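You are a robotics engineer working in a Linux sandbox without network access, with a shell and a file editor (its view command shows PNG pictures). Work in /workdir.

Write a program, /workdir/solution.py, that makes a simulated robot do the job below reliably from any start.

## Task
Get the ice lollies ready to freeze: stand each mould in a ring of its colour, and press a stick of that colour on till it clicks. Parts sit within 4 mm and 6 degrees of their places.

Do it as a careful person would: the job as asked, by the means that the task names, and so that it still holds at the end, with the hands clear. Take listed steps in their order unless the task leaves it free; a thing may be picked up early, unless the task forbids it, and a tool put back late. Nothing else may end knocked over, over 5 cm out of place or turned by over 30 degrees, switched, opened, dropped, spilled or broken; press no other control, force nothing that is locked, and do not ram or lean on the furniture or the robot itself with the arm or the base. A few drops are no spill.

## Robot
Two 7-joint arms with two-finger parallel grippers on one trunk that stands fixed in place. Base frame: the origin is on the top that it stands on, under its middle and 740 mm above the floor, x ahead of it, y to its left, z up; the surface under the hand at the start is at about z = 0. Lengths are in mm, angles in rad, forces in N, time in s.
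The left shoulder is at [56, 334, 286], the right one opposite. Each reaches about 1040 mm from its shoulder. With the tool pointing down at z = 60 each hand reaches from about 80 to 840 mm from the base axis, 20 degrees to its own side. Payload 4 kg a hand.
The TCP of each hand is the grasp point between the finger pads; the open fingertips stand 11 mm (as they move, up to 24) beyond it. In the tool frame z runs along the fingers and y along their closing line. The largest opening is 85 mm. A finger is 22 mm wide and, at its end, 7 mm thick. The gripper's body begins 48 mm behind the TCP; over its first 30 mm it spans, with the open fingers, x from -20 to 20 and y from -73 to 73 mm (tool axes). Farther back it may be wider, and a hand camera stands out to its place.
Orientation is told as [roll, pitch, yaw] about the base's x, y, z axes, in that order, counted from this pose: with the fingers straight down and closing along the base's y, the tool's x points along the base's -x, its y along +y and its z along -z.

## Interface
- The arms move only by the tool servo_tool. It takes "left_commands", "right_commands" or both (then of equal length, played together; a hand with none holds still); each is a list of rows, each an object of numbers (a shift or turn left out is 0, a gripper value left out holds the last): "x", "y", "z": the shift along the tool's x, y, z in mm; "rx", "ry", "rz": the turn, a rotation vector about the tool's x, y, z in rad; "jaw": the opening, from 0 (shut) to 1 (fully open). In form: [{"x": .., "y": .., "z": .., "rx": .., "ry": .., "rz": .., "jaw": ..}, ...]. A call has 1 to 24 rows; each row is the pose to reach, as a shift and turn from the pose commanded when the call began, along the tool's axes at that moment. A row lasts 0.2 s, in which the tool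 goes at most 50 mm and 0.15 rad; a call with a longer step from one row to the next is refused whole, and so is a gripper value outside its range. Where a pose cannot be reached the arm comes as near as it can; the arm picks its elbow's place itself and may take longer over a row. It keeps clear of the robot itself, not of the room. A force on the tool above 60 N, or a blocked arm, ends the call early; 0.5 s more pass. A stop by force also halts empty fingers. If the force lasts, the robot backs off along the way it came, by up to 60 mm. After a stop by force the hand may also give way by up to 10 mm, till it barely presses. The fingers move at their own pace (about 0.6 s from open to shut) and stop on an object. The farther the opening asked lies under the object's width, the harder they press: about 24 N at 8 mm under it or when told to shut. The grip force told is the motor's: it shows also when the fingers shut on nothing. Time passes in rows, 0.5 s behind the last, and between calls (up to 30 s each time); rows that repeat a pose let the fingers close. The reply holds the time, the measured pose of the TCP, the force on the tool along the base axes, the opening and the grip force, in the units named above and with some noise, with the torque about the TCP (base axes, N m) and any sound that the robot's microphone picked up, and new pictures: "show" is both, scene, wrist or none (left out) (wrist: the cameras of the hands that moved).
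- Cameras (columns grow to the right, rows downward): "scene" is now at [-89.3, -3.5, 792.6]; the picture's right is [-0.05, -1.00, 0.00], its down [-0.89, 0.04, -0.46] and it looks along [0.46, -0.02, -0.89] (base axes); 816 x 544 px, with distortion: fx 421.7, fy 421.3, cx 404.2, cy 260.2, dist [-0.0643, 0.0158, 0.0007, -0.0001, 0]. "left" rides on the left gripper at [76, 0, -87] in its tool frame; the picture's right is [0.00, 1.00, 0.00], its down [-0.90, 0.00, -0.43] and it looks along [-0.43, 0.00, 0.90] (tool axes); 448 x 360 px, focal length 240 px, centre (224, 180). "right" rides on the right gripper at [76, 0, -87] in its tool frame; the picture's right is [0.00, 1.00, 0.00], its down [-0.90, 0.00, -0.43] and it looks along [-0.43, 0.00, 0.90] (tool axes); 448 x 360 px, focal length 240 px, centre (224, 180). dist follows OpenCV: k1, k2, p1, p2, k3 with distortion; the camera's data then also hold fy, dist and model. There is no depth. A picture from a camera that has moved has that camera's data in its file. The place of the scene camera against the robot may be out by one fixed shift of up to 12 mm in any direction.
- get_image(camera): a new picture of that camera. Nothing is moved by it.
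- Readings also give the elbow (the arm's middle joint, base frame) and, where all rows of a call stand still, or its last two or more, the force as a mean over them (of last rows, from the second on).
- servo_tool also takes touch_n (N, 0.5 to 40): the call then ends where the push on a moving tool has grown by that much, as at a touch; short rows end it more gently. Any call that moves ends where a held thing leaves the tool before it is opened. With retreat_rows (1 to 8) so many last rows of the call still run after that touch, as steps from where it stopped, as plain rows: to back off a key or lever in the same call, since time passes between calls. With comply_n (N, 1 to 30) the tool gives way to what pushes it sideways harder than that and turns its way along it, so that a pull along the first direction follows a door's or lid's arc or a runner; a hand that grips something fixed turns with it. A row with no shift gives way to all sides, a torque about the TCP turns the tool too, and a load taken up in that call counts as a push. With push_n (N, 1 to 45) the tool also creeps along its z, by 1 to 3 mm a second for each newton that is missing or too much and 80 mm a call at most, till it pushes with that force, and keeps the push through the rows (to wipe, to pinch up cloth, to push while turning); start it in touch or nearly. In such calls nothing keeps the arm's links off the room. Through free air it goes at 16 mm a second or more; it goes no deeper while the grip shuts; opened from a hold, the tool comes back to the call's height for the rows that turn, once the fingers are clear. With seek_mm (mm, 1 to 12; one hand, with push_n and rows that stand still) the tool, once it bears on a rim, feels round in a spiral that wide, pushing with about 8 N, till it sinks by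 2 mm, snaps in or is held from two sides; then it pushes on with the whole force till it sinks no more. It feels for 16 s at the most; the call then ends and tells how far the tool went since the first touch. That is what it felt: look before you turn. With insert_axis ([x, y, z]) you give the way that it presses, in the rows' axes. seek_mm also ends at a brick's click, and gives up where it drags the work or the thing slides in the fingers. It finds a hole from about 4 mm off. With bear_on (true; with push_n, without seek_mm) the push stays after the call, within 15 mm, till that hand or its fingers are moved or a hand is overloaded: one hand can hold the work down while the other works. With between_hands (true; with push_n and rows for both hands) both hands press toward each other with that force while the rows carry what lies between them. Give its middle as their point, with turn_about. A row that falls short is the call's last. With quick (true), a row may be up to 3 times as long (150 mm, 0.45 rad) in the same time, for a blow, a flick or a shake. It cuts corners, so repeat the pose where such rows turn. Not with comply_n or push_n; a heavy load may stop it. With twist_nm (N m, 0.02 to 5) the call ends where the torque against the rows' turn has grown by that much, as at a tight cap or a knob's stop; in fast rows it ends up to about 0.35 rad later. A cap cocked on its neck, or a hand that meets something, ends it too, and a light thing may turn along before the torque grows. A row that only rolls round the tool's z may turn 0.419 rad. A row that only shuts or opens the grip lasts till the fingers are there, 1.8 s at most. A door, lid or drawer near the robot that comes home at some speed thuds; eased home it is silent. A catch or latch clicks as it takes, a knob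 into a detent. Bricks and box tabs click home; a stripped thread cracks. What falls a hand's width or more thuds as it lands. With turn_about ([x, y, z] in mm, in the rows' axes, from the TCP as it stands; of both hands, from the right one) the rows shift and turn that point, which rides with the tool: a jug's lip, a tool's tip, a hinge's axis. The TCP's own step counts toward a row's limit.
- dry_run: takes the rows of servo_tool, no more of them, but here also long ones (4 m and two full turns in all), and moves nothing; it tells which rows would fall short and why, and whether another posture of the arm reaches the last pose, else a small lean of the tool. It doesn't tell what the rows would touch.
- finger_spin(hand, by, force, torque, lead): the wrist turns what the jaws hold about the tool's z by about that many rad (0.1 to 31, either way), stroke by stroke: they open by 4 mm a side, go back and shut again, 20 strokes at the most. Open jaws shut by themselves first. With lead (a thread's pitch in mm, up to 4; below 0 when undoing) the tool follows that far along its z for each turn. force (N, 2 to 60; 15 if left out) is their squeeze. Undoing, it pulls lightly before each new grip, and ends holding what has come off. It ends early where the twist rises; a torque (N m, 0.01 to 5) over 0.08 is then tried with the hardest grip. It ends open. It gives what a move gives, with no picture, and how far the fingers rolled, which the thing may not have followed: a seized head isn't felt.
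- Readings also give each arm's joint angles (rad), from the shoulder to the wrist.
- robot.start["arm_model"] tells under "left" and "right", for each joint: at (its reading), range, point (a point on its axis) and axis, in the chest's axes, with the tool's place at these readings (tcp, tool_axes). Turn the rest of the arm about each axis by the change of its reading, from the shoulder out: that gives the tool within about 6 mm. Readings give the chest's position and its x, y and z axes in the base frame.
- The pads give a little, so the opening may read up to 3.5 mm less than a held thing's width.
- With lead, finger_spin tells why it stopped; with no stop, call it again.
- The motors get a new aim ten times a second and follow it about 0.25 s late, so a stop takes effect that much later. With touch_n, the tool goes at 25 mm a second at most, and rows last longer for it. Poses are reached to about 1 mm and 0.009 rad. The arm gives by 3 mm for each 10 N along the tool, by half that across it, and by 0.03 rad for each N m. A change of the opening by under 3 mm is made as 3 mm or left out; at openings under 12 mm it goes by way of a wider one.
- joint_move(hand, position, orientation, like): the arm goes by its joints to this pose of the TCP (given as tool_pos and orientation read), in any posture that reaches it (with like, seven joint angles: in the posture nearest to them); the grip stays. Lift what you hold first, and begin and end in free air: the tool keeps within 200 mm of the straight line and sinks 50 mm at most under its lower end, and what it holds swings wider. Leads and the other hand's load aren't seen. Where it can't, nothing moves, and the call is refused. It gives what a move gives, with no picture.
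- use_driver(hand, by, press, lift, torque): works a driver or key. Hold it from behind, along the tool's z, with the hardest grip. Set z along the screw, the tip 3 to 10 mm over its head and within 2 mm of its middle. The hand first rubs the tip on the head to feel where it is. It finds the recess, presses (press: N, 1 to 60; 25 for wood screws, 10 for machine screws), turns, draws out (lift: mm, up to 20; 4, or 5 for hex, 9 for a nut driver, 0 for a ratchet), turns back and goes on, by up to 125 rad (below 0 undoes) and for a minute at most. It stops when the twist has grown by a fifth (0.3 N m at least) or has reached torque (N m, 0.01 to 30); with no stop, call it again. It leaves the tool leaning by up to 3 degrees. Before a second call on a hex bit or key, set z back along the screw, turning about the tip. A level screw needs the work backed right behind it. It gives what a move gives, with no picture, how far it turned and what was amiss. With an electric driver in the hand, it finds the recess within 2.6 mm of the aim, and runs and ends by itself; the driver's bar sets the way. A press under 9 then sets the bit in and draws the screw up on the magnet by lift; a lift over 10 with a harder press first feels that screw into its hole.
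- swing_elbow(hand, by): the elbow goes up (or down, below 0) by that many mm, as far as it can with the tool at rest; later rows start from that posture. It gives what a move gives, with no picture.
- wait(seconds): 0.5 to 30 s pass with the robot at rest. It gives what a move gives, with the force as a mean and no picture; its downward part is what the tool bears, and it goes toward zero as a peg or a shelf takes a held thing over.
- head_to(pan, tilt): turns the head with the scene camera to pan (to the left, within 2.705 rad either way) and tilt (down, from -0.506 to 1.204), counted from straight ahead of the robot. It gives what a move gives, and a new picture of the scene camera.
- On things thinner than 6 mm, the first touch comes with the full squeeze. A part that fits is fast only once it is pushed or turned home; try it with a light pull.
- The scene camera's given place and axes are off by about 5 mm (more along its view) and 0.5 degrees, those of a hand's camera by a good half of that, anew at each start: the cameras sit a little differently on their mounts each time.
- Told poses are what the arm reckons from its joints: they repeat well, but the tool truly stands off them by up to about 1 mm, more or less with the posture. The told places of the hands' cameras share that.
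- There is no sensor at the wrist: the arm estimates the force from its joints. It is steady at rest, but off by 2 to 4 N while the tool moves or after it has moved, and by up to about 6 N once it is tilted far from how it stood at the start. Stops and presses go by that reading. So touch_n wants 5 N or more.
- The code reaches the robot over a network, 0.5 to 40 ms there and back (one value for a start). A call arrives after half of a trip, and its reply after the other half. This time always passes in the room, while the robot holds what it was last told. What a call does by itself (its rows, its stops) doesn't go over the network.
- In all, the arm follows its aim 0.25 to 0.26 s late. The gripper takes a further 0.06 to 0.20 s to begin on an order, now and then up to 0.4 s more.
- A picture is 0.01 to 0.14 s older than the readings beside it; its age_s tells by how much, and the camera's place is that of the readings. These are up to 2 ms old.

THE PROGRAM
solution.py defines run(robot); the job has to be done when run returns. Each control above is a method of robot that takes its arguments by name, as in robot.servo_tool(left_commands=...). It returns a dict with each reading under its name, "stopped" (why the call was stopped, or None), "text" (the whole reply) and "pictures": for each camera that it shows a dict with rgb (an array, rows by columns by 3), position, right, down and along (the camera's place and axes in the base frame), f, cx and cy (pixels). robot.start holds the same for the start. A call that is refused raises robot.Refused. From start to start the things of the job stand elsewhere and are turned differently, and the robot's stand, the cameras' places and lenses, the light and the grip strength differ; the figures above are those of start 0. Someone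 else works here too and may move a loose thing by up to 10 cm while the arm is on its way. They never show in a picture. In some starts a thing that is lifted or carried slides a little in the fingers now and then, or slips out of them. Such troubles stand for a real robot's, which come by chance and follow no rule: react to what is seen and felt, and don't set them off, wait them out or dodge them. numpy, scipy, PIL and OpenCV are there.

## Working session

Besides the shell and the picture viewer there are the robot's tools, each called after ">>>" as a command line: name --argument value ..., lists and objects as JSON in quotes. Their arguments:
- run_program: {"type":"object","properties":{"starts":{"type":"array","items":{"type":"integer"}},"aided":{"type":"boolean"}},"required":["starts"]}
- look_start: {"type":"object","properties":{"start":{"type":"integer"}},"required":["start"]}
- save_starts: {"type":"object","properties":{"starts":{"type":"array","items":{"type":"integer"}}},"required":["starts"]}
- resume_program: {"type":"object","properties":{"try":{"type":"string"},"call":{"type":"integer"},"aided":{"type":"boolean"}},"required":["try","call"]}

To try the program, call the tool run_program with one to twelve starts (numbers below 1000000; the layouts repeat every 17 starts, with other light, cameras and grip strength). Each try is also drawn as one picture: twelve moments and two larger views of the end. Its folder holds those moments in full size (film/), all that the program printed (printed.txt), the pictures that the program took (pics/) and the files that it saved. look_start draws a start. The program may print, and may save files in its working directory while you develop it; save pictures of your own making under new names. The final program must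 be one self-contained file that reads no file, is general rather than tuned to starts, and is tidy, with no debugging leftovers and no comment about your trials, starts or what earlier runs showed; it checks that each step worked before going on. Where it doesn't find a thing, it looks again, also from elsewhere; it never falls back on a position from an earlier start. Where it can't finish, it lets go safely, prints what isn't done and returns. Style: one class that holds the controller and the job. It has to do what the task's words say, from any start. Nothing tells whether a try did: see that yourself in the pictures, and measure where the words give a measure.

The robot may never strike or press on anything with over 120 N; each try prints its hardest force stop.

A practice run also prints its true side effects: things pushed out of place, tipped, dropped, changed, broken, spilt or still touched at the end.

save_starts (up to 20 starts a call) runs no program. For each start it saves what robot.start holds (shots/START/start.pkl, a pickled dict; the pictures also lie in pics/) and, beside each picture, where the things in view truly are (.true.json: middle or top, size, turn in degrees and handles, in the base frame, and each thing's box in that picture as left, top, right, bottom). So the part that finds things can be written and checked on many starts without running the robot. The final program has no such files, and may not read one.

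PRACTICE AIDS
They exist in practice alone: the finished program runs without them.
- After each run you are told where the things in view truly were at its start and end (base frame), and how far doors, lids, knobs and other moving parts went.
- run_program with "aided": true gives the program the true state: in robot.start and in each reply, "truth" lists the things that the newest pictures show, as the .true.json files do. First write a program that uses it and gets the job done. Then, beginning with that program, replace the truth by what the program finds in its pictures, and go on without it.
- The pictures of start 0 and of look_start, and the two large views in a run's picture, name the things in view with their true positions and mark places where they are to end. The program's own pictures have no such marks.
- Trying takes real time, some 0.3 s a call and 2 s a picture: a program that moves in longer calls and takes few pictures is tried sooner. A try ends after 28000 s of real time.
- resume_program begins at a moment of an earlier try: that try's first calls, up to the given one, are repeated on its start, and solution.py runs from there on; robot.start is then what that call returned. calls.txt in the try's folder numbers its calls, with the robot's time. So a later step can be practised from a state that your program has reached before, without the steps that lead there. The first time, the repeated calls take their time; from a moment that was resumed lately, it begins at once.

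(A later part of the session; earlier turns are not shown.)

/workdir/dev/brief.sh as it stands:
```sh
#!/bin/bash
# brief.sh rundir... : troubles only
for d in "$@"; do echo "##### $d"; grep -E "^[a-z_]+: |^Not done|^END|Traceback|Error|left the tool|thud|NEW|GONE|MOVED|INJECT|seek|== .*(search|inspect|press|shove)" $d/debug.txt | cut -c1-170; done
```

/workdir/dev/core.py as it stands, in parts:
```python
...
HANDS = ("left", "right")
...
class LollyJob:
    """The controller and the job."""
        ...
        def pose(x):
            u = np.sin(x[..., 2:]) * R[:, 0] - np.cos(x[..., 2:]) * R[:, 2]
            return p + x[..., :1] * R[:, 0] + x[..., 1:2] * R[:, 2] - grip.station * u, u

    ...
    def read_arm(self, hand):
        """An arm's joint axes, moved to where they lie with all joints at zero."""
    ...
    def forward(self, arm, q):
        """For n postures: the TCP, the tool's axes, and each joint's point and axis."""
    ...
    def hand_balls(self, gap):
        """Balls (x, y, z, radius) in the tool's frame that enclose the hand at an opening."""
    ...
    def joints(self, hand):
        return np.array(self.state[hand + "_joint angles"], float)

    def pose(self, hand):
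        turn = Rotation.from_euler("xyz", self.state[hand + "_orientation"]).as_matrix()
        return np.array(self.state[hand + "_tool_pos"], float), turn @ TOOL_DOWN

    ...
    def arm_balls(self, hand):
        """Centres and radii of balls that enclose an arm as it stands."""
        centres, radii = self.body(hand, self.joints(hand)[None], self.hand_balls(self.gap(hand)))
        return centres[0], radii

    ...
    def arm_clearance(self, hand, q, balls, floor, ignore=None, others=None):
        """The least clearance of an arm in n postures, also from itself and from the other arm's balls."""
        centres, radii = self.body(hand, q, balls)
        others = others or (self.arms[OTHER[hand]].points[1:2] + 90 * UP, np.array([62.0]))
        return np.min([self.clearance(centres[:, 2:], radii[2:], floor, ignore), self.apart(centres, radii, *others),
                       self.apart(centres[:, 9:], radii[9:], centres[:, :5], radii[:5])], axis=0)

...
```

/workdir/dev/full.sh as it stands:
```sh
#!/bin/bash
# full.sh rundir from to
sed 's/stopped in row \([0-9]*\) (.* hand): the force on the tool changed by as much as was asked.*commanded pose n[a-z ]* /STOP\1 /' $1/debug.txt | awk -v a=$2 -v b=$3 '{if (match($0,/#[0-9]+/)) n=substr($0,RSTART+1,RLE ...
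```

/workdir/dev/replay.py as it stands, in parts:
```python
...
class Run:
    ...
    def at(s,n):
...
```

```bash
cd /workdir; dev/brief.sh runs/013_* | uniq -f3
```

```text
##### runs/013_start10
== #19 t42 search 
  #21 right NEW green stick p[214 -576 23] u[0.76 -0.65 0.00] q0.93 g1.3 f0 ERR [0.1 -0.0 -0.1] -0deg
  #21 right GONE green mould p[194 -539 80] u[0.00 -0.00 1.00] q0.74 g2.6 f1 ERR [21.2 -654.5 -0.0] 0deg
  INJECT over [np.float64(-15.0), np.float64(36.0), 10, 0.15]
    #199 t311 servo_tool r {} p[356.2 -103.3 271.2] F[2.4 -3.2 -3.9] gap 70.0/0  ['heard: thud']
deliver: the orange stick is not in the fingers
== #201 t314 inspect 
  #203 right NEW orange stick p[443 -34 22] u[0.39 0.87 0.31] q0.92 g1.3 f0 ERR [-1.7 0.8 0.4] 1deg
    #285 t452 servo_tool r {} p[426.1 78.5 179.8] F[1.4 -5.1 -1.7] gap 0.0/25 stopped in row 6 (right hand): the held thing left the tool; the commanded pose is now the m
take: the orange stick is not in the fingers
== #286 t454 search 
  #290 left NEW orange stick p[469 48 22] u[-0.51 -0.72 -0.47] q0.94 g1.3 f0 ERR [0.4 -1.3 0.9] -0deg
  #353 right holder MOVED [0.45 -3.81 0.00] holderERR [0.5 -5.7] 0.2
deliver: the hand's goal has moved
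== #424 t666 inspect 
END t 680 calls 431 pics 109 real 611 cpu 70
##### runs/013_start17
    #351 t545 joint_move r {} p[389.7 151.8 193.9] F[6.4 -3.6 2.1] gap 58.9/0 stopped (left hand): the held thing left the tool; the commanded pose is now the measured on
deliver: the green stick is not in the fingers
== #352 t547 inspect 
== #354 t550 search 
  #356 left NEW green stick p[360 380 22] u[0.56 0.77 0.31] q0.93 g1.4 f0 ERR [-0.1 -0.4 0.4] 1deg
deliver: the right arm did not get to its posture
== #381 t588 inspect 
park: the right arm did not get to its posture
END t 597 calls 385 pics 98 real 521 cpu 56
##### runs/013_start19
  #174 left stand MOVED [-2.78 -0.57 0.00] standERR [-0.6 0.4] 0.4
  #224 left holder MOVED [37.24 -135.55 -1.83] holderERR [38.5 -134.7] 74.7
  #231 scene holder MOVED [-37.35 135.90 1.83] holderERR [1.1 1.2] -0.3
take: the orange stick is not where it was
  #291 scene GONE orange stick p[352 -460 23] u[-1.00 0.06 0.00] q0.91 g1.1 f1 ERR [77.5 -13.7 -4.1] -28deg
== #301 t442 search 
  #304 right NEW orange stick p[279 -446 22] u[-0.87 0.16 -0.47] q0.94 g1.4 f0 ERR [2.5 -0.4 0.9] -0deg
  INJECT over [np.float64(0.0), np.float64(16.0), 10, -0.01]
deliver: the green stick is not in the fingers
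== #342 t514 inspect 
== #346 t520 press 
press: the right hand fell short of its pose
== #355 t543 press 
press: the right hand fell short of its pose
== #386 t594 inspect 
END t 602 calls 390 pics 96 real 546 cpu 56
##### runs/013_start20
  INJECT over [np.float64(68.0), np.float64(22.0), 10, 0.06]
    #219 t319 servo_tool l {} p[326.7 133.9 278.0] F[-0.7 0.2 0.3] gap 70.0/0  ['heard: thud']
deliver: the green stick is not in the fingers
== #221 t322 inspect 
  #223 left NEW green stick p[375 121 22] u[-0.83 -0.46 0.32] q0.87 g1.7 f0 ERR [80.4 31.5 -58.6] -46deg
  #247 scene NEW green stick p[306 86 72] u[0.26 -0.84 -0.48] q0.91 g2.1 f0 ERR [-0.8 0.9 1.0] 1deg
== #320 t482 shove 
  #323 left GONE green stick p[375 121 22] u[-0.83 -0.46 0.32] q0.87 g1.7 f0 ERR [80.4 31.5 -58.6] -46deg
== #328 t496 search 
  #330 left NEW green stick p[308 88 64] u[-0.00 0.00 1.00] q0.78 g1.2 f0 ERR [2.7 -6.2 -24.5] -118deg
take: the green stick is not where it was
== #350 t535 search 
  #353 scene NEW green stick p[307 85 72] u[0.22 -0.84 -0.49] q0.89 g2.1 f0 ERR [-0.8 0.6 1.1] 1deg
== #353 t537 search 
park: the left arm did not get to its posture
Not done: one green mould has no stick clicked on
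END t 646 calls 432 pics 140 real 581 cpu 72
##### runs/013_start22
  #43 left GONE orange mould p[318 171 80] u[-0.00 -0.00 1.00] q0.92 g1.8 f0 ERR [0.7 0.6 0.0] 0deg
  #46 left NEW orange mould p[315 171 80] u[-0.00 0.00 1.00] q0.90 g1.1 f0 ERR [-2.3 1.2 -0.0] 0deg
  INJECT over [np.float64(-57.0), np.float64(33.0), 10, 0.02]
    #54 t96 servo_tool l {} p[338.1 62.2 244.1] F[-0.2 -0.3 -1.6] gap 70.3/0  ['heard: thud']
deliver: the orange mould is not in the fingers
== #55 t98 inspect 
== #57 t100 search 
  #73 left NEW orange mould p[390 149 20] u[0.59 0.80 0.10] q0.71 g1.4 f0 ERR [-1.5 2.0 -0.6] -0deg
  INJECT over [np.float64(-8.0), np.float64(80.0), 10, -0.05]
    #130 t198 servo_tool l {} p[363.3 42.4 243.4] F[-1.1 -0.4 -0.7] gap 70.3/0  ['heard: thud']
deliver: the purple mould is not in the fingers
== #131 t200 inspect 
  #133 left GONE orange mould p[391 149 20] u[0.58 0.80 0.11] q0.62 g0.8 f0 ERR [-27.5 88.1 -29.2] 84deg
== #135 t205 search 
  #141 left NEW purple mould p[658 459 20] u[0.29 0.95 0.12] q0.81 g1.4 f0 ERR [-0.9 2.2 -1.6] -2deg
== #142 t216 search 
  #247 left NEW orange mould p[206 180 20] u[-0.27 0.96 0.10] q0.68 g1.5 f0 ERR [1.1 2.4 -0.7] -1deg
deliver: the right arm did not get to its posture
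== #421 t658 inspect 
END t 672 calls 427 pics 115 real 597 cpu 73
##### runs/013_start24
== #17 t33 search 
  #22 right NEW green stick p[126 -451 23] u[-0.96 -0.26 0.01] q0.89 g1.8 f0 ERR [1.3 3.1 -0.2] -1deg
  #22 right holder MOVED [2.14 -0.33 0.00] holderERR [-0.9 1.4] -0.4
  INJECT over [np.float64(-66.0), np.float64(-12.0), 10, -0.1]
    #179 t268 servo_tool r {} p[426.8 -216.0 277.7] F[-1.6 0.8 3.4] gap 69.9/0  ['heard: thud']
deliver: the orange stick is not in the fingers
== #181 t272 inspect 
== #183 t273 search 
  #186 scene NEW orange stick p[450 -228 73] u[0.88 -0.00 -0.48] q0.93 g2.2 f0 ERR [5.0 -1.1 -6.9] 93deg
  #209 scene NEW orange stick p[450 -228 73] u[0.88 -0.00 -0.48] q0.93 g2.2 f0 ERR [4.8 -1.3 -6.9] 93deg
  #297 right NEW orange stick p[509 -339 23] u[-0.11 -0.99 0.01] q0.90 g1.4 f0 ERR [-11.5 1.4 -0.1] -0deg
deliver: the stick does not go into its mould
  #302 right NEW orange stick p[553 -342 23] u[-0.08 -1.00 -0.00] q0.91 g1.7 f0 ERR [-1.4 1.3 0.0] 0deg
  #302 right GONE orange stick p[483 -217 73] u[0.85 0.32 -0.43] q0.61 g1.1 f0 ERR [-82.2 111.8 54.5] 25deg
  #302 right GONE orange stick p[509 -339 23] u[-0.11 -0.99 0.01] q0.90 g1.4 f0 ERR [-44.5 4.4 -0.1] -0deg
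    #308 t492 servo_tool r {'push_n': 20.0, 'seek_mm': 8.0, 'insert_axis': [0.5127291207217914, 3.060395523266656e-17, 0.8585504346069937]} p[435.7 -198.2 125.9] F[-1.4 3
deliver: the stick does not go into its mould
== #409 t655 inspect 
END t 689 calls 423 pics 109 real 618 cpu 80
##### runs/013_start25
  INJECT over [np.float64(-57.0), np.float64(-33.0), 10, -0.17]
    #78 t124 servo_tool l {} p[185.9 -44.6 244.1] F[3.9 -0.4 0.8] gap 70.5/0  ['heard: thud']
deliver: the green mould is not in the fingers
== #79 t126 inspect 
== #84 t136 search 
  #93 scene NEW green mould p[158 -207 20] u[0.68 -0.72 0.11] q0.68 g1.9 f0 ERR [-0.3 -1.6 -0.3] -1deg
== #118 t188 search 
  #124 scene NEW green mould p[158 -207 20] u[0.69 -0.72 0.11] q0.68 g1.9 f0 ERR [-0.3 -1.6 -0.3] -1deg
  INJECT over [np.float64(-66.0), np.float64(-45.0), 10, 0.18]
    #235 t376 servo_tool r {} p[187.9 -127.1 277.6] F[3.0 0.2 -1.0] gap 70.5/0  ['heard: thud']
deliver: the purple stick is not in the fingers
== #237 t379 inspect 
  #239 right GONE green stick p[165 -222 22] u[0.90 -0.30 0.33] q0.91 g0.7 f0 ERR [11.8 66.6 -9.2] -47deg
== #239 t383 search 
  #241 right NEW green stick p[154 -281 22] u[0.85 0.25 -0.46] q0.90 g1.7 f0 ERR [1.3 1.3 0.8] -0deg
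  #241 right NEW purple stick p[258 -192 22] u[-0.12 -0.88 -0.46] q0.93 g1.5 f0 ERR [-0.8 -0.2 0.8] -0deg
== #401 t631 shove 
  #412 left NEW purple stick p[237 -196 22] u[0.43 -0.77 -0.48] q0.94 g0.9 f0 ERR [0.1 1.3 1.0] 0deg
  #450 right holder MOVED [-2.72 5.46 0.00] holderERR [-2.3 6.3] 0.1
== #457 t729 inspect 
END t 735 calls 460 pics 120 real 645 cpu 81
##### runs/013_start28
    #123 t190 joint_move r {} p[257.7 207.6 230.6] F[4.4 -2.7 1.1] gap 27.5/0 stopped (right hand): the held thing left the tool; the commanded pose is now the measured o
deliver: the orange mould is not in the fingers
== #123 t190 inspect 
== #125 t194 search 
  #127 right NEW orange mould p[106 184 20] u[-0.96 -0.25 0.11] q0.73 g1.5 f0 ERR [-0.1 0.3 -1.1] -1deg
    #138 t210 servo_tool l {} p[314.5 419.8 221.5] F[-0.1 -0.4 0.2] gap 28.1/0 stopped in row 5 (left hand): the held thing left the tool; the commanded pose is now the m
take: the green mould is not in the fingers
== #138 t210 search 
  #140 left NEW green mould p[297 535 20] u[-0.15 0.98 0.13] q0.72 g1.4 f0 ERR [0.7 0.1 -1.9] -2deg
take: the orange mould is not where it was
== #148 t224 search 
  #155 left GONE green stick p[266 -414 23] u[0.91 -0.41 -0.02] q0.92 g1.9 f0 ERR [-0.6 1.8 0.1] 1deg
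  #155 left GONE orange mould p[105 185 20] u[-0.96 -0.26 0.10] q0.82 g1.8 f1 ERR [-2.0 0.8 -0.8] -1deg
  #165 left NEW green stick p[266 -416 23] u[0.91 -0.42 -0.02] q0.84 g2.1 f0 ERR [-0.1 -0.0 0.2] 1deg
deliver: the mould does not go into its ring
  #182 scene NEW orange mould p[104 185 20] u[-0.96 -0.26 0.10] q0.81 g1.8 f0 ERR [-2.1 0.8 -0.8] -1deg
take: the orange mould is not where it was
  INJECT over [np.float64(-35.0), np.float64(-7.0), 10, 0.1]
    #284 t444 servo_tool r {} p[428.7 -11.5 277.9] F[0.4 -1.0 1.1] gap 69.6/0  ['heard: thud']
deliver: the green stick is not in the fingers
== #286 t447 inspect 
== #290 t453 search 
  #292 right NEW green stick p[452 -58 70] u[0.37 -0.90 -0.23] q0.89 g1.2 f0 LEAN ERR [0.1 0.3 -3.4] 1deg
  INJECT over [np.float64(34.0), np.float64(27.0), 10, -0.13]
    #308 t482 servo_tool r {} p[371.8 -11.5 274.6] F[1.7 -0.1 1.0] gap 70.8/0  ['heard: thud']
deliver: the orange stick is not in the fingers
== #310 t485 inspect 
  #312 right NEW orange stick p[317 22 22] u[0.26 -0.91 0.32] q0.88 g1.1 f0 ERR [0.8 0.3 0.3] 0deg
take: the orange stick is not where it was
== #437 t696 search 
park: the right arm did not get to its posture
Not done: one green mould has no stick clicked on
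Not done: one orange mould has no stick clicked on
END t 807 calls 519 pics 163 real 697 cpu 98
```

```bash
cd /workdir; grep -n "stopped" runs/013_start22/debug.txt | grep -v "as much as" | cut -c1-300; dev/full.sh runs/013_start22 160 262 | grep -v "aim\|reads" | cut -c1-180; echo; dev/full.sh runs/013_start19 340 365 | cut -c1-220
```

```text
234:    #311 t487 joint_move r {} p[574.8 44.9 842.0] F[7.7 14.0 -27.7] gap 13.7/30 stopped (right hand): the force on the tool passed its limit at 73 N (the readings are from after the stop); t 
237:    #312 t487 joint_move r {} p[529.6 26.9 901.1] F[-14.8 32.1 -24.3] gap 13.7/30 stopped (right hand): the force on the tool passed its limit at 74 N (the readings are from after the stop); t 
    #166 t253 servo_tool l {'touch_n': 6.0} p[371.9 -37.8 83.6] F[-0.5 -0.5 0.4] gap 38.4/27 STOP16 
    #167 t254 servo_tool l {'touch_n': 8.0} p[371.8 -37.8 83.6] F[-0.1 -0.5 0.4] gap 38.4/26 STOP2 
    #168 t256 servo_tool l {} p[370.9 -37.6 83.8] F[-0.2 -0.5 -0.2] gap 58.3/0  
== #172 t258 take 
  pick left rim b-60 gap 58 roll -0.00 cl 1.9 cost 15.5 purple mould p[659 457 20] u[0.28 0.96 0.09] q0.66 g1.4 f0 ERR [1.3 -0.4 -0.4] -0deg
    #173 t260 servo_tool l {} p[372.3 -37.2 153.6] F[-1.3 -1.6 -0.7] gap 58.3/0  
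    #181 t272 servo_tool l {'touch_n': 6.0} p[658.6 460.1 31.2] F[0.2 -2.2 -0.4] gap 58.3/0  
    #182 t274 servo_tool l {} p[658.6 460.1 31.3] F[-0.1 -2.2 -0.2] gap 38.4/26  
== #183 t276 deliver 
    #190 t295 servo_tool l {'touch_n': 6.0} p[466.3 16.2 89.2] F[0.9 -1.4 -1.1] gap 38.4/26 STOP17 
    #191 t296 servo_tool l {'touch_n': 8.0} p[466.4 16.7 89.0] F[1.8 -0.9 -0.8] gap 38.4/26 STOP3 
    #192 t297 servo_tool l {} p[466.4 16.7 89.0] F[1.8 -0.9 -1.6] gap 58.1/0  
== #196 t300 take 
  pick right handle b60 gap 36 roll -0.00 cl 1.7 cost 13.8 purple stick p[356 -460 23] u[1.00 -0.02 -0.01] q0.93 g1.5 f0 ERR [-1.4 0.1 -0.0] 0deg
    #197 t303 servo_tool r {} p[189.7 -660.2 249.7] F[1.6 2.9 1.7] gap 36.5/0  
    #204 t312 servo_tool r {'touch_n': 6.0} p[385.4 -461.7 34.2] F[-0.6 2.1 1.9] gap 36.5/0  
    #205 t314 servo_tool r {} p[385.4 -461.7 34.2] F[-0.5 1.9 1.8] gap 13.9/30  
== #206 t316 deliver 
    #214 t335 servo_tool r {'touch_n': 7.0} p[467.7 -3.9 113.6] F[0.8 0.2 1.2] gap 13.7/30 STOP17 ['heard: snap']
    #215 t337 servo_tool r {} p[467.7 -3.9 113.5] F[1.2 0.5 0.1] gap 36.0/0  
== #219 t339 take 
  pick right handle b-60 gap 36 roll 0.00 cl 0.9 cost 17.6 orange stick p[187 -258 23] u[0.99 0.15 -0.01] q0.94 g1.6 f0 ERR [-0.1 0.1 -0.2] 0deg
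    #220 t342 servo_tool r {} p[468.3 -4.4 153.8] F[0.1 1.6 1.8] gap 36.0/0  
    #227 t352 servo_tool r {'touch_n': 6.0} p[216.2 -254.7 33.3] F[0.4 2.8 1.3] gap 36.0/0  
    #228 t354 servo_tool r {} p[216.2 -254.7 33.4] F[0.6 2.8 1.6] gap 13.9/29  
== #229 t355 deliver 
  #232 grip dp[-0.0 -0.0 0.8] du -0.1deg  before ERR [0.4 -0.4 0.6] 0deg
  #235 grip dp[-0.3 0.0 0.3] du -0.1deg  before ERR [1.6 -0.6 0.2] -1deg
    #237 t370 servo_tool r {'touch_n': 7.0} p[387.2 33.9 115.4] F[1.4 2.6 0.7] gap 13.7/30 STOP17 ['heard: snap']
    #238 t371 servo_tool r {} p[387.2 33.9 115.4] F[1.4 2.6 1.3] gap 36.5/0  
== #242 t373 take 
  pick left handle b60 gap 36 roll -0.00 cl 1.8 cost 17.2 purple stick p[205 -3 23] u[-0.78 -0.62 0.01] q0.92 g1.4 f0 ERR [-1.1 -0.2 0.0] -0deg
    #243 t376 servo_tool l {} p[369.3 472.9 435.8] F[-0.1 -1.3 -1.6] gap 36.5/0  
  #247 left NEW orange mould p[206 180 20] u[-0.27 0.96 0.10] q0.68 g1.5 f0 ERR [1.1 2.4 -0.7] -1deg
    #252 t393 servo_tool l {'touch_n': 6.0} p[182.3 -20.6 33.9] F[-0.2 -0.4 -0.8] gap 36.0/0  
    #253 t394 servo_tool l {} p[182.4 -20.6 34.8] F[-0.5 -0.5 -1.2] gap 13.9/30  
== #254 t396 deliver 
    #255 joint_move REFUSED it found no way there; nothing moved left [364.6 -43.3 264.8] [1.42 0.68 -0.01 1.55 0.94 1.52 -2.32]

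    #340 t511 servo_tool l {} p[400.1 120.1 279.8] F[-0.7 1.6 -0.1] gap 69.5/0  
    #341 t513 servo_tool l {} p[400.1 120.1 279.7] F[-0.7 1.4 0.1] gap 0.0/22  
deliver: the green stick is not in the fingers
    #342 t514 servo_tool l {} p[400.1 120.0 279.7] F[-0.8 1.4 0.0] gap 22.0/0  
== #342 t514 inspect 
  #344 ring 0 reads 2
  #344 ring 1 reads 2
  #344 ring 2 reads 2
  #344 ring 3 reads None
  #344 ring 4 reads 2
  #344 ring 5 reads 2
  #346 ring 3 reads 1
== #346 t520 press 
    #347 t521 servo_tool r {} p[463.0 -26.0 215.4] F[1.2 -1.0 -0.3] gap 0.0/23  
    #351 t532 servo_tool r {'touch_n': 20.0} p[407.0 110.5 153.3] F[-0.9 -1.0 2.0] gap 0.0/22 STOP15 
    #352 t536 servo_tool r {'touch_n': 30.0} p[406.8 111.7 152.8] F[-0.5 -0.6 4.0] gap 0.0/23 STOP16 
    #353 t541 servo_tool r {'touch_n': 40.0} p[408.2 112.0 151.7] F[-1.4 -2.3 38.3] gap 0.0/18  
press: the right hand fell short of its pose
    #355 t543 servo_tool r {} p[402.4 102.1 169.6] F[0.6 -1.1 0.6] gap 22.0/0  
== #355 t543 press 
    #356 t545 servo_tool r {} p[402.4 102.1 169.6] F[0.5 -1.2 0.4] gap 0.0/23  
    #359 t551 servo_tool r {'touch_n': 20.0} p[406.1 109.5 146.3] F[-1.3 -3.5 18.2] gap 0.0/19  ['heard: snap']
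press: the right hand fell short of its pose
    #361 t554 servo_tool r {} p[404.4 105.2 183.5] F[-0.1 0.3 -0.3] gap 22.0/0  
== #361 t554 take 
  pick left handle b-45 gap 36 roll 0.00 cl 1.6 cost 27.8 orange stick p[501 300 23] u[0.71 0.70 0.00] q0.93 g1.0 f1 ERR [0.6 -0.6 -0.2] -0deg
    #362 t556 servo_tool l {} p[368.5 472.6 436.6] F[0.8 1.0 0.3] gap 36.0/0  
  #364 aim orange stick p[500 300 23] u[0.71 0.70 0.00] q0.93 g1.0 f2 ERR [0.2 -0.7 -0.2] -0deg holderERR [2.0 0.6] -0.3
```

```bash
cd /workdir; dev/full.sh runs/013_start22 296 322 | cut -c1-200; cat > /tmp/d1.py <<'E'
import sys; sys.path.insert(0,'/workdir/dev')
from replay import *
r=Run('013_start22')
j,v,T=r.at([n for n in r.views if n<311][-1]); print(j.wall,j.leaflet,j.head)
for n in range(306,316):
    k=r.K[n][1]; R=r.R[n]
    print(n,r.K[n][0],k.get('hand'),np.round(k.get('position',[])),np.round(k.get('like',[]),2),'|',R.get('right_joint angles'),R.get('right_tool_pos'),R.get('right_elbow'),R.get('refused'))
print(r.R[311]['text'])
for n in (311,312):
    j.state=r.R[n]; c,rad=j.arm_balls('right'); print(j.pose('right')[1].round(2)); print(np.column_stack([c,rad])[[4,8,9,13,14,15,16,17,18,19,20,21,22]].round())
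    print(j.arm_clearance('right',j.joints('right')[None],j.hand_balls(14),125.,others=j.arm_balls('left')))
E
python /tmp/d1.py
cat > /tmp/d2.py <<'E'
import sys; sys.path.insert(0,'/workdir/dev')
from replay import *
r=Run('013_start19')
for n in range(349,362):
    k=r.K[n][1]; R=r.R[n]; rows=k.get('right_commands',[{}])
    print(n,r.K[n][0],len(rows),{a:round(b,1) for a,b in rows[-1].items()},R.get('right_tool_pos'),R.get('right_ft_force'),R.get('stopped'))
E
python /tmp/d2.py | cut -c1-330
```

```text
  #297 aim orange stick p[505 -340 23] u[1.00 0.05 0.01] q0.92 g1.1 f1 ERR [-1.2 -0.4 -0.4] -0deg holderERR [-1.6 -0.3] -0.4
  #300 aim orange stick p[506 -340 23] u[1.00 0.05 0.01] q0.93 g0.7 f1 ERR [-0.8 -0.5 -0.4] -0deg holderERR [-1.6 -0.3] -0.4
    #302 t474 servo_tool r {'touch_n': 6.0} p[532.4 -338.8 34.9] F[0.1 1.8 1.2] gap 36.5/0  
    #303 t476 servo_tool r {} p[532.3 -338.8 34.8] F[0.2 1.7 1.2] gap 13.9/30  
== #304 t478 deliver 
    #306 joint_move REFUSED it found no way there; nothing moved right [541.7 45.7 866.0] [-0.59 0.21 -1.44 1.27 1.56 0.00 1.93]
    #308 joint_move REFUSED it found no way there; nothing moved right [541.7 45.7 866.0] [-0.59 0.21 -1.44 1.27 1.56 0.00 1.93]
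    #311 t487 joint_move r {} p[574.8 44.9 842.0] F[7.7 14.0 -27.7] gap 13.7/30 stopped (right hand): the force on the tool passed its limit at 73 N (the readings are from after the stop); t 
deliver: the right arm did not get to its posture
== #311 t487 deliver 
    #312 t487 joint_move r {} p[529.6 26.9 901.1] F[-14.8 32.1 -24.3] gap 13.7/30 stopped (right hand): the force on the tool passed its limit at 74 N (the readings are from after the stop); t 
deliver: the right arm did not get to its posture
== #312 t487 deliver 
    #314 joint_move REFUSED it found no way there; nothing moved right [724.9 -175.6 542.9] [-0.70 0.50 -1.34 1.47 1.10 0.44 1.38]
    #319 t503 servo_tool r {'touch_n': 6.0} p[500.5 -225.8 34.8] F[0.7 4.3 1.1] gap 13.7/30  
    #320 t504 servo_tool r {} p[500.4 -226.1 35.0] F[0.8 4.5 0.9] gap 57.6/0  
== #322 t506 take 
  pick left handle b-30 gap 24 roll 0.25 cl 1.2 cost 25.8 green stick p[150 -346 23] u[0.02 1.00 -0.01] q0.84 g0.8 f0 ERR [-0.7 0.3 -0.1] 0deg
[ 8.25000000e+02 -2.50000000e+01 -1.38777878e-16] [620.  25.   0.] [-87.6   0.9 794. ]
306 joint_move right [542.  46. 866.] [-0.59  0.21 -1.44  1.27  1.56  0.    1.93] | None None None it found no way there; nothing moved
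307 joint_move right [ 712. -117.  726.] [-0.56  0.39 -1.33  1.26  1.33  0.41  2.12] | [-0.541, 0.372, -1.29, 1.255, 1.276, 0.396, 2.154] [711.9, -117.2, 726.3] [181.1, -413.9, 680.0] None
308 joint_move right [542.  46. 866.] [-0.59  0.21 -1.44  1.27  1.56  0.    1.93] | None None None it found no way there; nothing moved
309 joint_move right [639. -38. 812.] [-0.57  0.3  -1.38  1.26  1.44  0.21  2.02] | [-0.565, 0.286, -1.356, 1.264, 1.414, 0.19, 2.035] [639.2, -37.9, 812.2] [149.0, -398.8, 690.8] None
310 joint_move right [542.  46. 866.] [-0.59  0.21 -1.44  1.27  1.56  0.    1.93] | [-0.583, 0.195, -1.408, 1.272, 1.562, -0.016, 1.911] [541.6, 46.8, 863.2] [116.9, -381.2, 700.2] None
311 joint_move right [653. -36. 560.] [-0.64  0.56 -1.18  1.54  1.96 -0.43  2.05] | [-0.449, 0.241, -1.272, 1.258, 1.468, -0.009, 2.049] [574.8, 44.9, 842.0] [141.0, -379.9, 695.9] None
312 joint_move right [658.   2. 569.] [-0.41  0.56 -0.88  1.39  1.88 -0.68  2.15] | [-0.705, 0.168, -1.429, 1.225, 1.635, -0.154, 1.857] [529.6, 26.9, 901.1] [101.9, -379.9, 701.9] None
313 get_image None [] [] | None None None None
314 joint_move right [ 725. -176.  543.] [-0.7   0.5  -1.34  1.47  1.1   0.44  1.38] | None None None it found no way there; nothing moved
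315 joint_move right [674. -90. 759.] [-0.7   0.33 -1.39  1.35  1.37  0.14  1.62] | [-0.698, 0.323, -1.367, 1.351, 1.367, 0.127, 1.611] [673.3, -89.7, 758.2] [151.0, -420.2, 686.9] None
t: 486.6
left_tool_pos: [369.8, 473.3, 434.4]
left_orientation: [0.054, -0.07, -0.21]
left_ft_force: [0.1, -1.0, 0.7]
left_torque: [0.12, -0.11, 0.48]
left_finger_gap: 36.5
left_grasp_force: 0.0
left_joint angles: [-0.337, 0.0, 0.099, 1.454, 0.0, 1.599, -2.498]
left_elbow: [59.1, 335.0, 707.1]
right_tool_pos: [574.8, 44.9, 842.0]
right_orientation: [-2.608, -1.297, -2.923]
right_ft_force: [7.7, 14.0, -27.7]
right_torque: [2.42, -1.6, -0.52]
right_finger_gap: 13.7
right_grasp_force: 29.8
right_joint angles: [-0.449, 0.241, -1.272, 1.258, 1.468, -0.009, 2.049]
right_elbow: [141.0, -379.9, 695.9]
chest position: [0.4, 0.2, 285.7]
chest axes: [[1.0, 0.0001, -0.0008], [-0.0001, 1.0, -0.0005], [0.0008, 0.0005, 1.0]]
head pan, tilt: [0.014, 1.073]
stops so far: 1, the hardest at 73 N
stopped (right hand): the force on the tool passed its limit at 73 N (the readings are from after the stop); the commanded pose is now the measured one
[[ 0.26 -0.66  0.7 ]
 [ 0.06  0.73  0.68]
 [-0.96 -0.14  0.23]]
[[ 141. -380.  696.   68.]
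 [ 326. -197.  759.   52.]
 [ 487.  -40.  813.   40.]
 [ 358. -165.  770.   57.]
 [ 526.  -19.  743.   21.]
 [ 508.  -31.  765.   12.]
 [ 496.  -24.  860.   20.]
 [ 485.  -35.  856.   19.]
 [ 498.  -79.  762.   25.]
 [ 479.  -58.  758.   25.]
 [ 460.  -38.  754.   25.]
 [ 594.   50.  856.    4.]
 [ 598.   51.  842.    4.]]
[7.44118939]
[[ 0.38 -0.67  0.64]
 [ 0.08  0.71  0.7 ]
 [-0.92 -0.21  0.32]]
[[ 102. -380.  702.   68.]
 [ 298. -219.  786.   52.]
 [ 451.  -61.  860.   40.]
 [ 332. -190.  800.   57.]
 [ 496.  -38.  796.   21.]
 [ 477.  -50.  816.   12.]
 [ 452.  -45.  908.   20.]
 [ 442.  -57.  903.   19.]
 [ 468.  -99.  810.   25.]
 [ 450.  -79.  804.   25.]
 [ 431.  -59.  798.   25.]
 [ 548.   32.  916.    4.]
 [ 553.   33.  903.    4.]]
[7.61843374]
349 joint_move 1 {} [404.3, 107.2, 195.0] [0.1, -1.7, 0.6] None
350 servo_tool 3 {'x': 0.6, 'y': 0.4, 'z': 37.3, 'rx': -0.0, 'ry': -0.0, 'rz': -0.0} [405.0, 106.5, 158.3] [-0.4, -1.6, 1.3] None
351 servo_tool 18 {'x': 0.0, 'y': -0.4, 'z': 24.6, 'rx': -0.0, 'ry': 0.0, 'rz': -0.0} [407.0, 110.5, 153.3] [-0.9, -1.0, 2.0] stopped in row 15 (right hand): the force on the tool changed by as much as was asked; the commanded pose now lies on the row's line, as far along as the tool got
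352 servo_tool 17 {'x': -2.1, 'y': 4.0, 'z': 23.5, 'rx': -0.0, 'ry': -0.0, 'rz': -0.0} [406.8, 111.7, 152.8] [-0.5, -0.6, 4.0] stopped in row 16 (right hand): the force on the tool changed by as much as was asked; the commanded pose now lies on the row's line, as far along as the tool got
353 servo_tool 20 {'x': -2.0, 'y': 5.1, 'z': 27.1, 'rx': -0.0, 'ry': -0.0, 'rz': 0.0} [408.2, 112.0, 151.7] [-1.4, -2.3, 38.3] None
354 servo_tool 3 {'x': -2.8, 'y': 4.6, 'z': -44.1, 'rx': -0.0, 'ry': -0.0, 'rz': 0.0} [402.4, 102.1, 169.5] [0.6, -1.1, 0.5] None
355 servo_tool 3 {'jaw': 0.3} [402.4, 102.1, 169.6] [0.6, -1.1, 0.6] None
356 servo_tool 3 {'jaw': 0.0} [402.4, 102.1, 169.6] [0.5, -1.2, 0.4] None
357 joint_move 1 {} [404.4, 106.8, 195.5] [0.1, -1.8, -0.6] None
358 servo_tool 3 {'x': 0.6, 'y': -0.2, 'z': 37.8, 'rx': 0.0, 'ry': 0.0, 'rz': 0.0} [405.6, 106.5, 157.8] [0.3, -1.3, 1.0] None
359 servo_tool 18 {'x': -0.6, 'y': -0.3, 'z': 24.1, 'rx': -0.0, 'ry': -0.0, 'rz': -0.0} [406.1, 109.5, 146.3] [-1.3, -3.5, 18.2] None
360 servo_tool 3 {'x': -0.8, 'y': 2.3, 'z': -49.4, 'rx': -0.0, 'ry': -0.0, 'rz': 0.0} [404.4, 105.2, 183.5] [-0.1, 0.4, -0.3] None
361 servo_tool 3 {'jaw': 0.3} [404.4, 105.2, 183.5] [-0.1, 0.3, -0.3] None
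```

```bash
cd /workdir; cat > /tmp/d3.py <<'E'
import sys; sys.path.insert(0,'/workdir/dev')
from replay import *
def sig(j,h,q):
    tcp,fr,pts,ax=j.forward(j.arms[h],np.atleast_2d(q)); J=np.concatenate([np.cross(ax,tcp[:,None]-pts)/300,ax],2)
    return np.linalg.svd(J,compute_uv=False)[:,-1]
rows=[];ref=[]
for d in sorted(glob.glob('runs/01[0-3]*')):
    L=pickle.load(open(d+'/log.pkl','rb')); s=L[0][3]
    j=LollyJob.__new__(LollyJob); j.robot=SimpleNamespace(start=s); j.arms={h:j.read_arm(h) for h in HANDS}; st=s
    for n,name,k,r in L[1:]:
        if name=='joint_move':
            h=k['hand']; a=np.array(st[h+'_joint angles']); b=np.array(k['like']); path=np.linspace(a,b,40); S=sig(j,h,path); P=j.forward(j.arms[h],path)[0]
            if 'refused' in r: ref.append((S[-1],S.min(),np.abs(b-a).max(),P[:,2].max(),np.linalg.norm(P-np.linspace(P[0],P[-1],40),axis=1).max()))
            else:
                q=np.array(r[h+'_joint angles']); rows.append((sig(j,h,q)[0],S.min(),np.linalg.norm(r[h+'_ft_force']),P[:,2].max(),bool(r['stopped']),np.abs(q-b).max(),P[P[:,2].argmax(),0]))
                if P[:,2].max()>750: print(d,n,np.round(rows[-1],3),P[P[:,2].argmax()].round(),r[h+'_ft_force'])
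        if 'left_tool_pos' in r: st=r
R=np.array(rows); print(len(R))
for lo,hi in ((0,.01),(.01,.02),(.02,.04),(.04,.07),(.07,.1),(.1,.2),(.2,1)):
    m=(R[:,0]>=lo)&(R[:,0]<hi); print(lo,hi,m.sum(),'F',np.round(np.percentile(R[m,2],[50,100]),1) if m.any() else '', 'dq',np.round(np.percentile(R[m,5],[50,100]),2) if m.any() else '','paths',((R[:,1]>=lo)&(R[:,1]<hi)).sum())
print(np.round(np.array(sorted(ref)),2).T)
E
python /tmp/d3.py
```

```text
runs/011_start4 272 [4.30000e-02 1.90000e-02 3.28800e+00 8.47697e+02 0.00000e+00 1.20000e-02
 4.29947e+02] [430. 103. 848.] [1.2, 1.9, 2.4]
runs/011_start4 273 [3.17000e-01 4.30000e-02 2.31100e+00 8.46375e+02 0.00000e+00 5.70000e-02
 4.30919e+02] [431. 102. 846.] [0.1, 0.2, 2.3]
runs/013_start22 309 [8.30000e-02 8.60000e-02 3.90600e+00 8.11885e+02 0.00000e+00 3.00000e-02
 6.39233e+02] [639. -38. 812.] [2.5, -0.1, 3.0]
runs/013_start22 310 [8.00000e-03 9.00000e-03 2.50000e+00 8.66024e+02 0.00000e+00 2.80000e-02
 5.41680e+02] [542.  46. 866.] [2.0, 0.0, -1.5]
runs/013_start22 311 [2.10000e-02 8.00000e-03 3.19780e+01 8.63026e+02 1.00000e+00 4.87000e-01
 5.41754e+02] [542.  47. 863.] [7.7, 14.0, -27.7]
runs/013_start22 312 [5.30000e-02 1.90000e-02 4.28950e+01 8.42524e+02 1.00000e+00 5.53000e-01
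 5.74887e+02] [575.  44. 843.] [-14.8, 32.1, -24.3]
runs/013_start22 315 [7.40000e-02 1.50000e-02 2.32200e+00 9.00786e+02 0.00000e+00 2.00000e-02
 5.30422e+02] [530.  26. 901.] [1.3, 0.3, 1.9]
runs/013_start22 316 [2.06000e-01 7.40000e-02 1.30000e+00 7.58513e+02 0.00000e+00 4.50000e-02
 6.73018e+02] [673. -89. 759.] [0.0, 1.2, 0.5]
1825
0 0.01 2 F [1.6 2.5] dq [0.02 0.03] paths 8
0.01 0.02 2 F [4.8 5.2] dq [0.03 0.03] paths 10
0.02 0.04 5 F [ 2.4 32. ] dq [0.08 0.49] paths 17
0.04 0.07 15 F [ 3.1 42.9] dq [0.03 0.55] paths 32
0.07 0.1 26 F [2.4 8. ] dq [0.02 0.11] paths 36
0.1 0.2 73 F [2.4 8. ] dq [0.03 0.18] paths 99
0.2 1 1702 F [1.9 7.6] dq [0.02 0.7 ] paths 1623
[[1.0000e-02 1.0000e-02 2.0000e-02 4.0000e-02 4.0000e-02 9.0000e-02
  9.0000e-02 9.0000e-02 9.0000e-02 1.0000e-01 1.0000e-01 1.2000e-01
  1.3000e-01 1.3000e-01 1.4000e-01 1.4000e-01 1.7000e-01 1.8000e-01
  1.9000e-01 2.0000e-01 2.1000e-01 2.2000e-01 2.2000e-01 2.7000e-01
  2.9000e-01 2.9000e-01 3.1000e-01 3.7000e-01 3.7000e-01 4.3000e-01
  4.4000e-01]
 [1.0000e-02 1.0000e-02 2.0000e-02 2.0000e-02 4.0000e-02 4.0000e-02
  4.0000e-02 4.0000e-02 3.0000e-02 5.0000e-02 2.0000e-02 8.0000e-02
  5.0000e-02 3.0000e-02 0.0000e+00 5.0000e-02 9.0000e-02 6.0000e-02
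  3.0000e-02 7.0000e-02 2.0000e-02 6.0000e-02 6.0000e-02 4.0000e-02
  5.0000e-02 3.0000e-02 2.0000e-02 3.0000e-02 5.0000e-02 4.3000e-01
  4.1000e-01]
 [3.9000e-01 8.0000e-01 8.4000e-01 5.3000e-01 1.0500e+00 1.2000e+00
  1.0400e+00 5.1000e-01 9.2000e-01 6.4000e-01 1.0800e+00 6.2000e-01
  7.1000e-01 4.4000e-01 9.1000e-01 6.3000e-01 8.3000e-01 1.4200e+00
  1.0900e+00 8.5000e-01 6.0000e-01 1.3100e+00 6.8000e-01 1.6200e+00
  1.2900e+00 8.8000e-01 8.4000e-01 1.8400e+00 1.2600e+00 2.7300e+00
  2.8000e+00]
 [8.6602e+02 8.6602e+02 4.2470e+02 8.4770e+02 2.9343e+02 4.8851e+02
  5.0482e+02 5.0279e+02 1.9590e+02 3.2965e+02 2.6909e+02 4.8693e+02
  5.6733e+02 4.4826e+02 2.9805e+02 4.4425e+02 4.3546e+02 3.3479e+02
  7.1938e+02 2.4168e+02 9.0079e+02 3.5057e+02 3.5115e+02 4.4729e+02
  3.2938e+02 4.4826e+02 3.6443e+02 2.6819e+02 4.4425e+02 2.6484e+02
  2.6819e+02]
 [2.0700e+01 7.6910e+01 4.6210e+01 5.0440e+01 6.6880e+01 5.2170e+01
  6.7010e+01 1.7380e+01 2.0480e+01 1.5650e+01 5.6000e+01 3.7960e+01
  3.6520e+01 1.3300e+01 3.9080e+01 2.9410e+01 5.6710e+01 8.8400e+01
  7.6450e+01 2.3340e+01 6.0720e+01 1.1934e+02 3.4560e+01 9.5860e+01
  5.7990e+01 4.9420e+01 5.1560e+01 7.8370e+01 1.0200e+02 2.0470e+01
  1.6060e+01]]
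```

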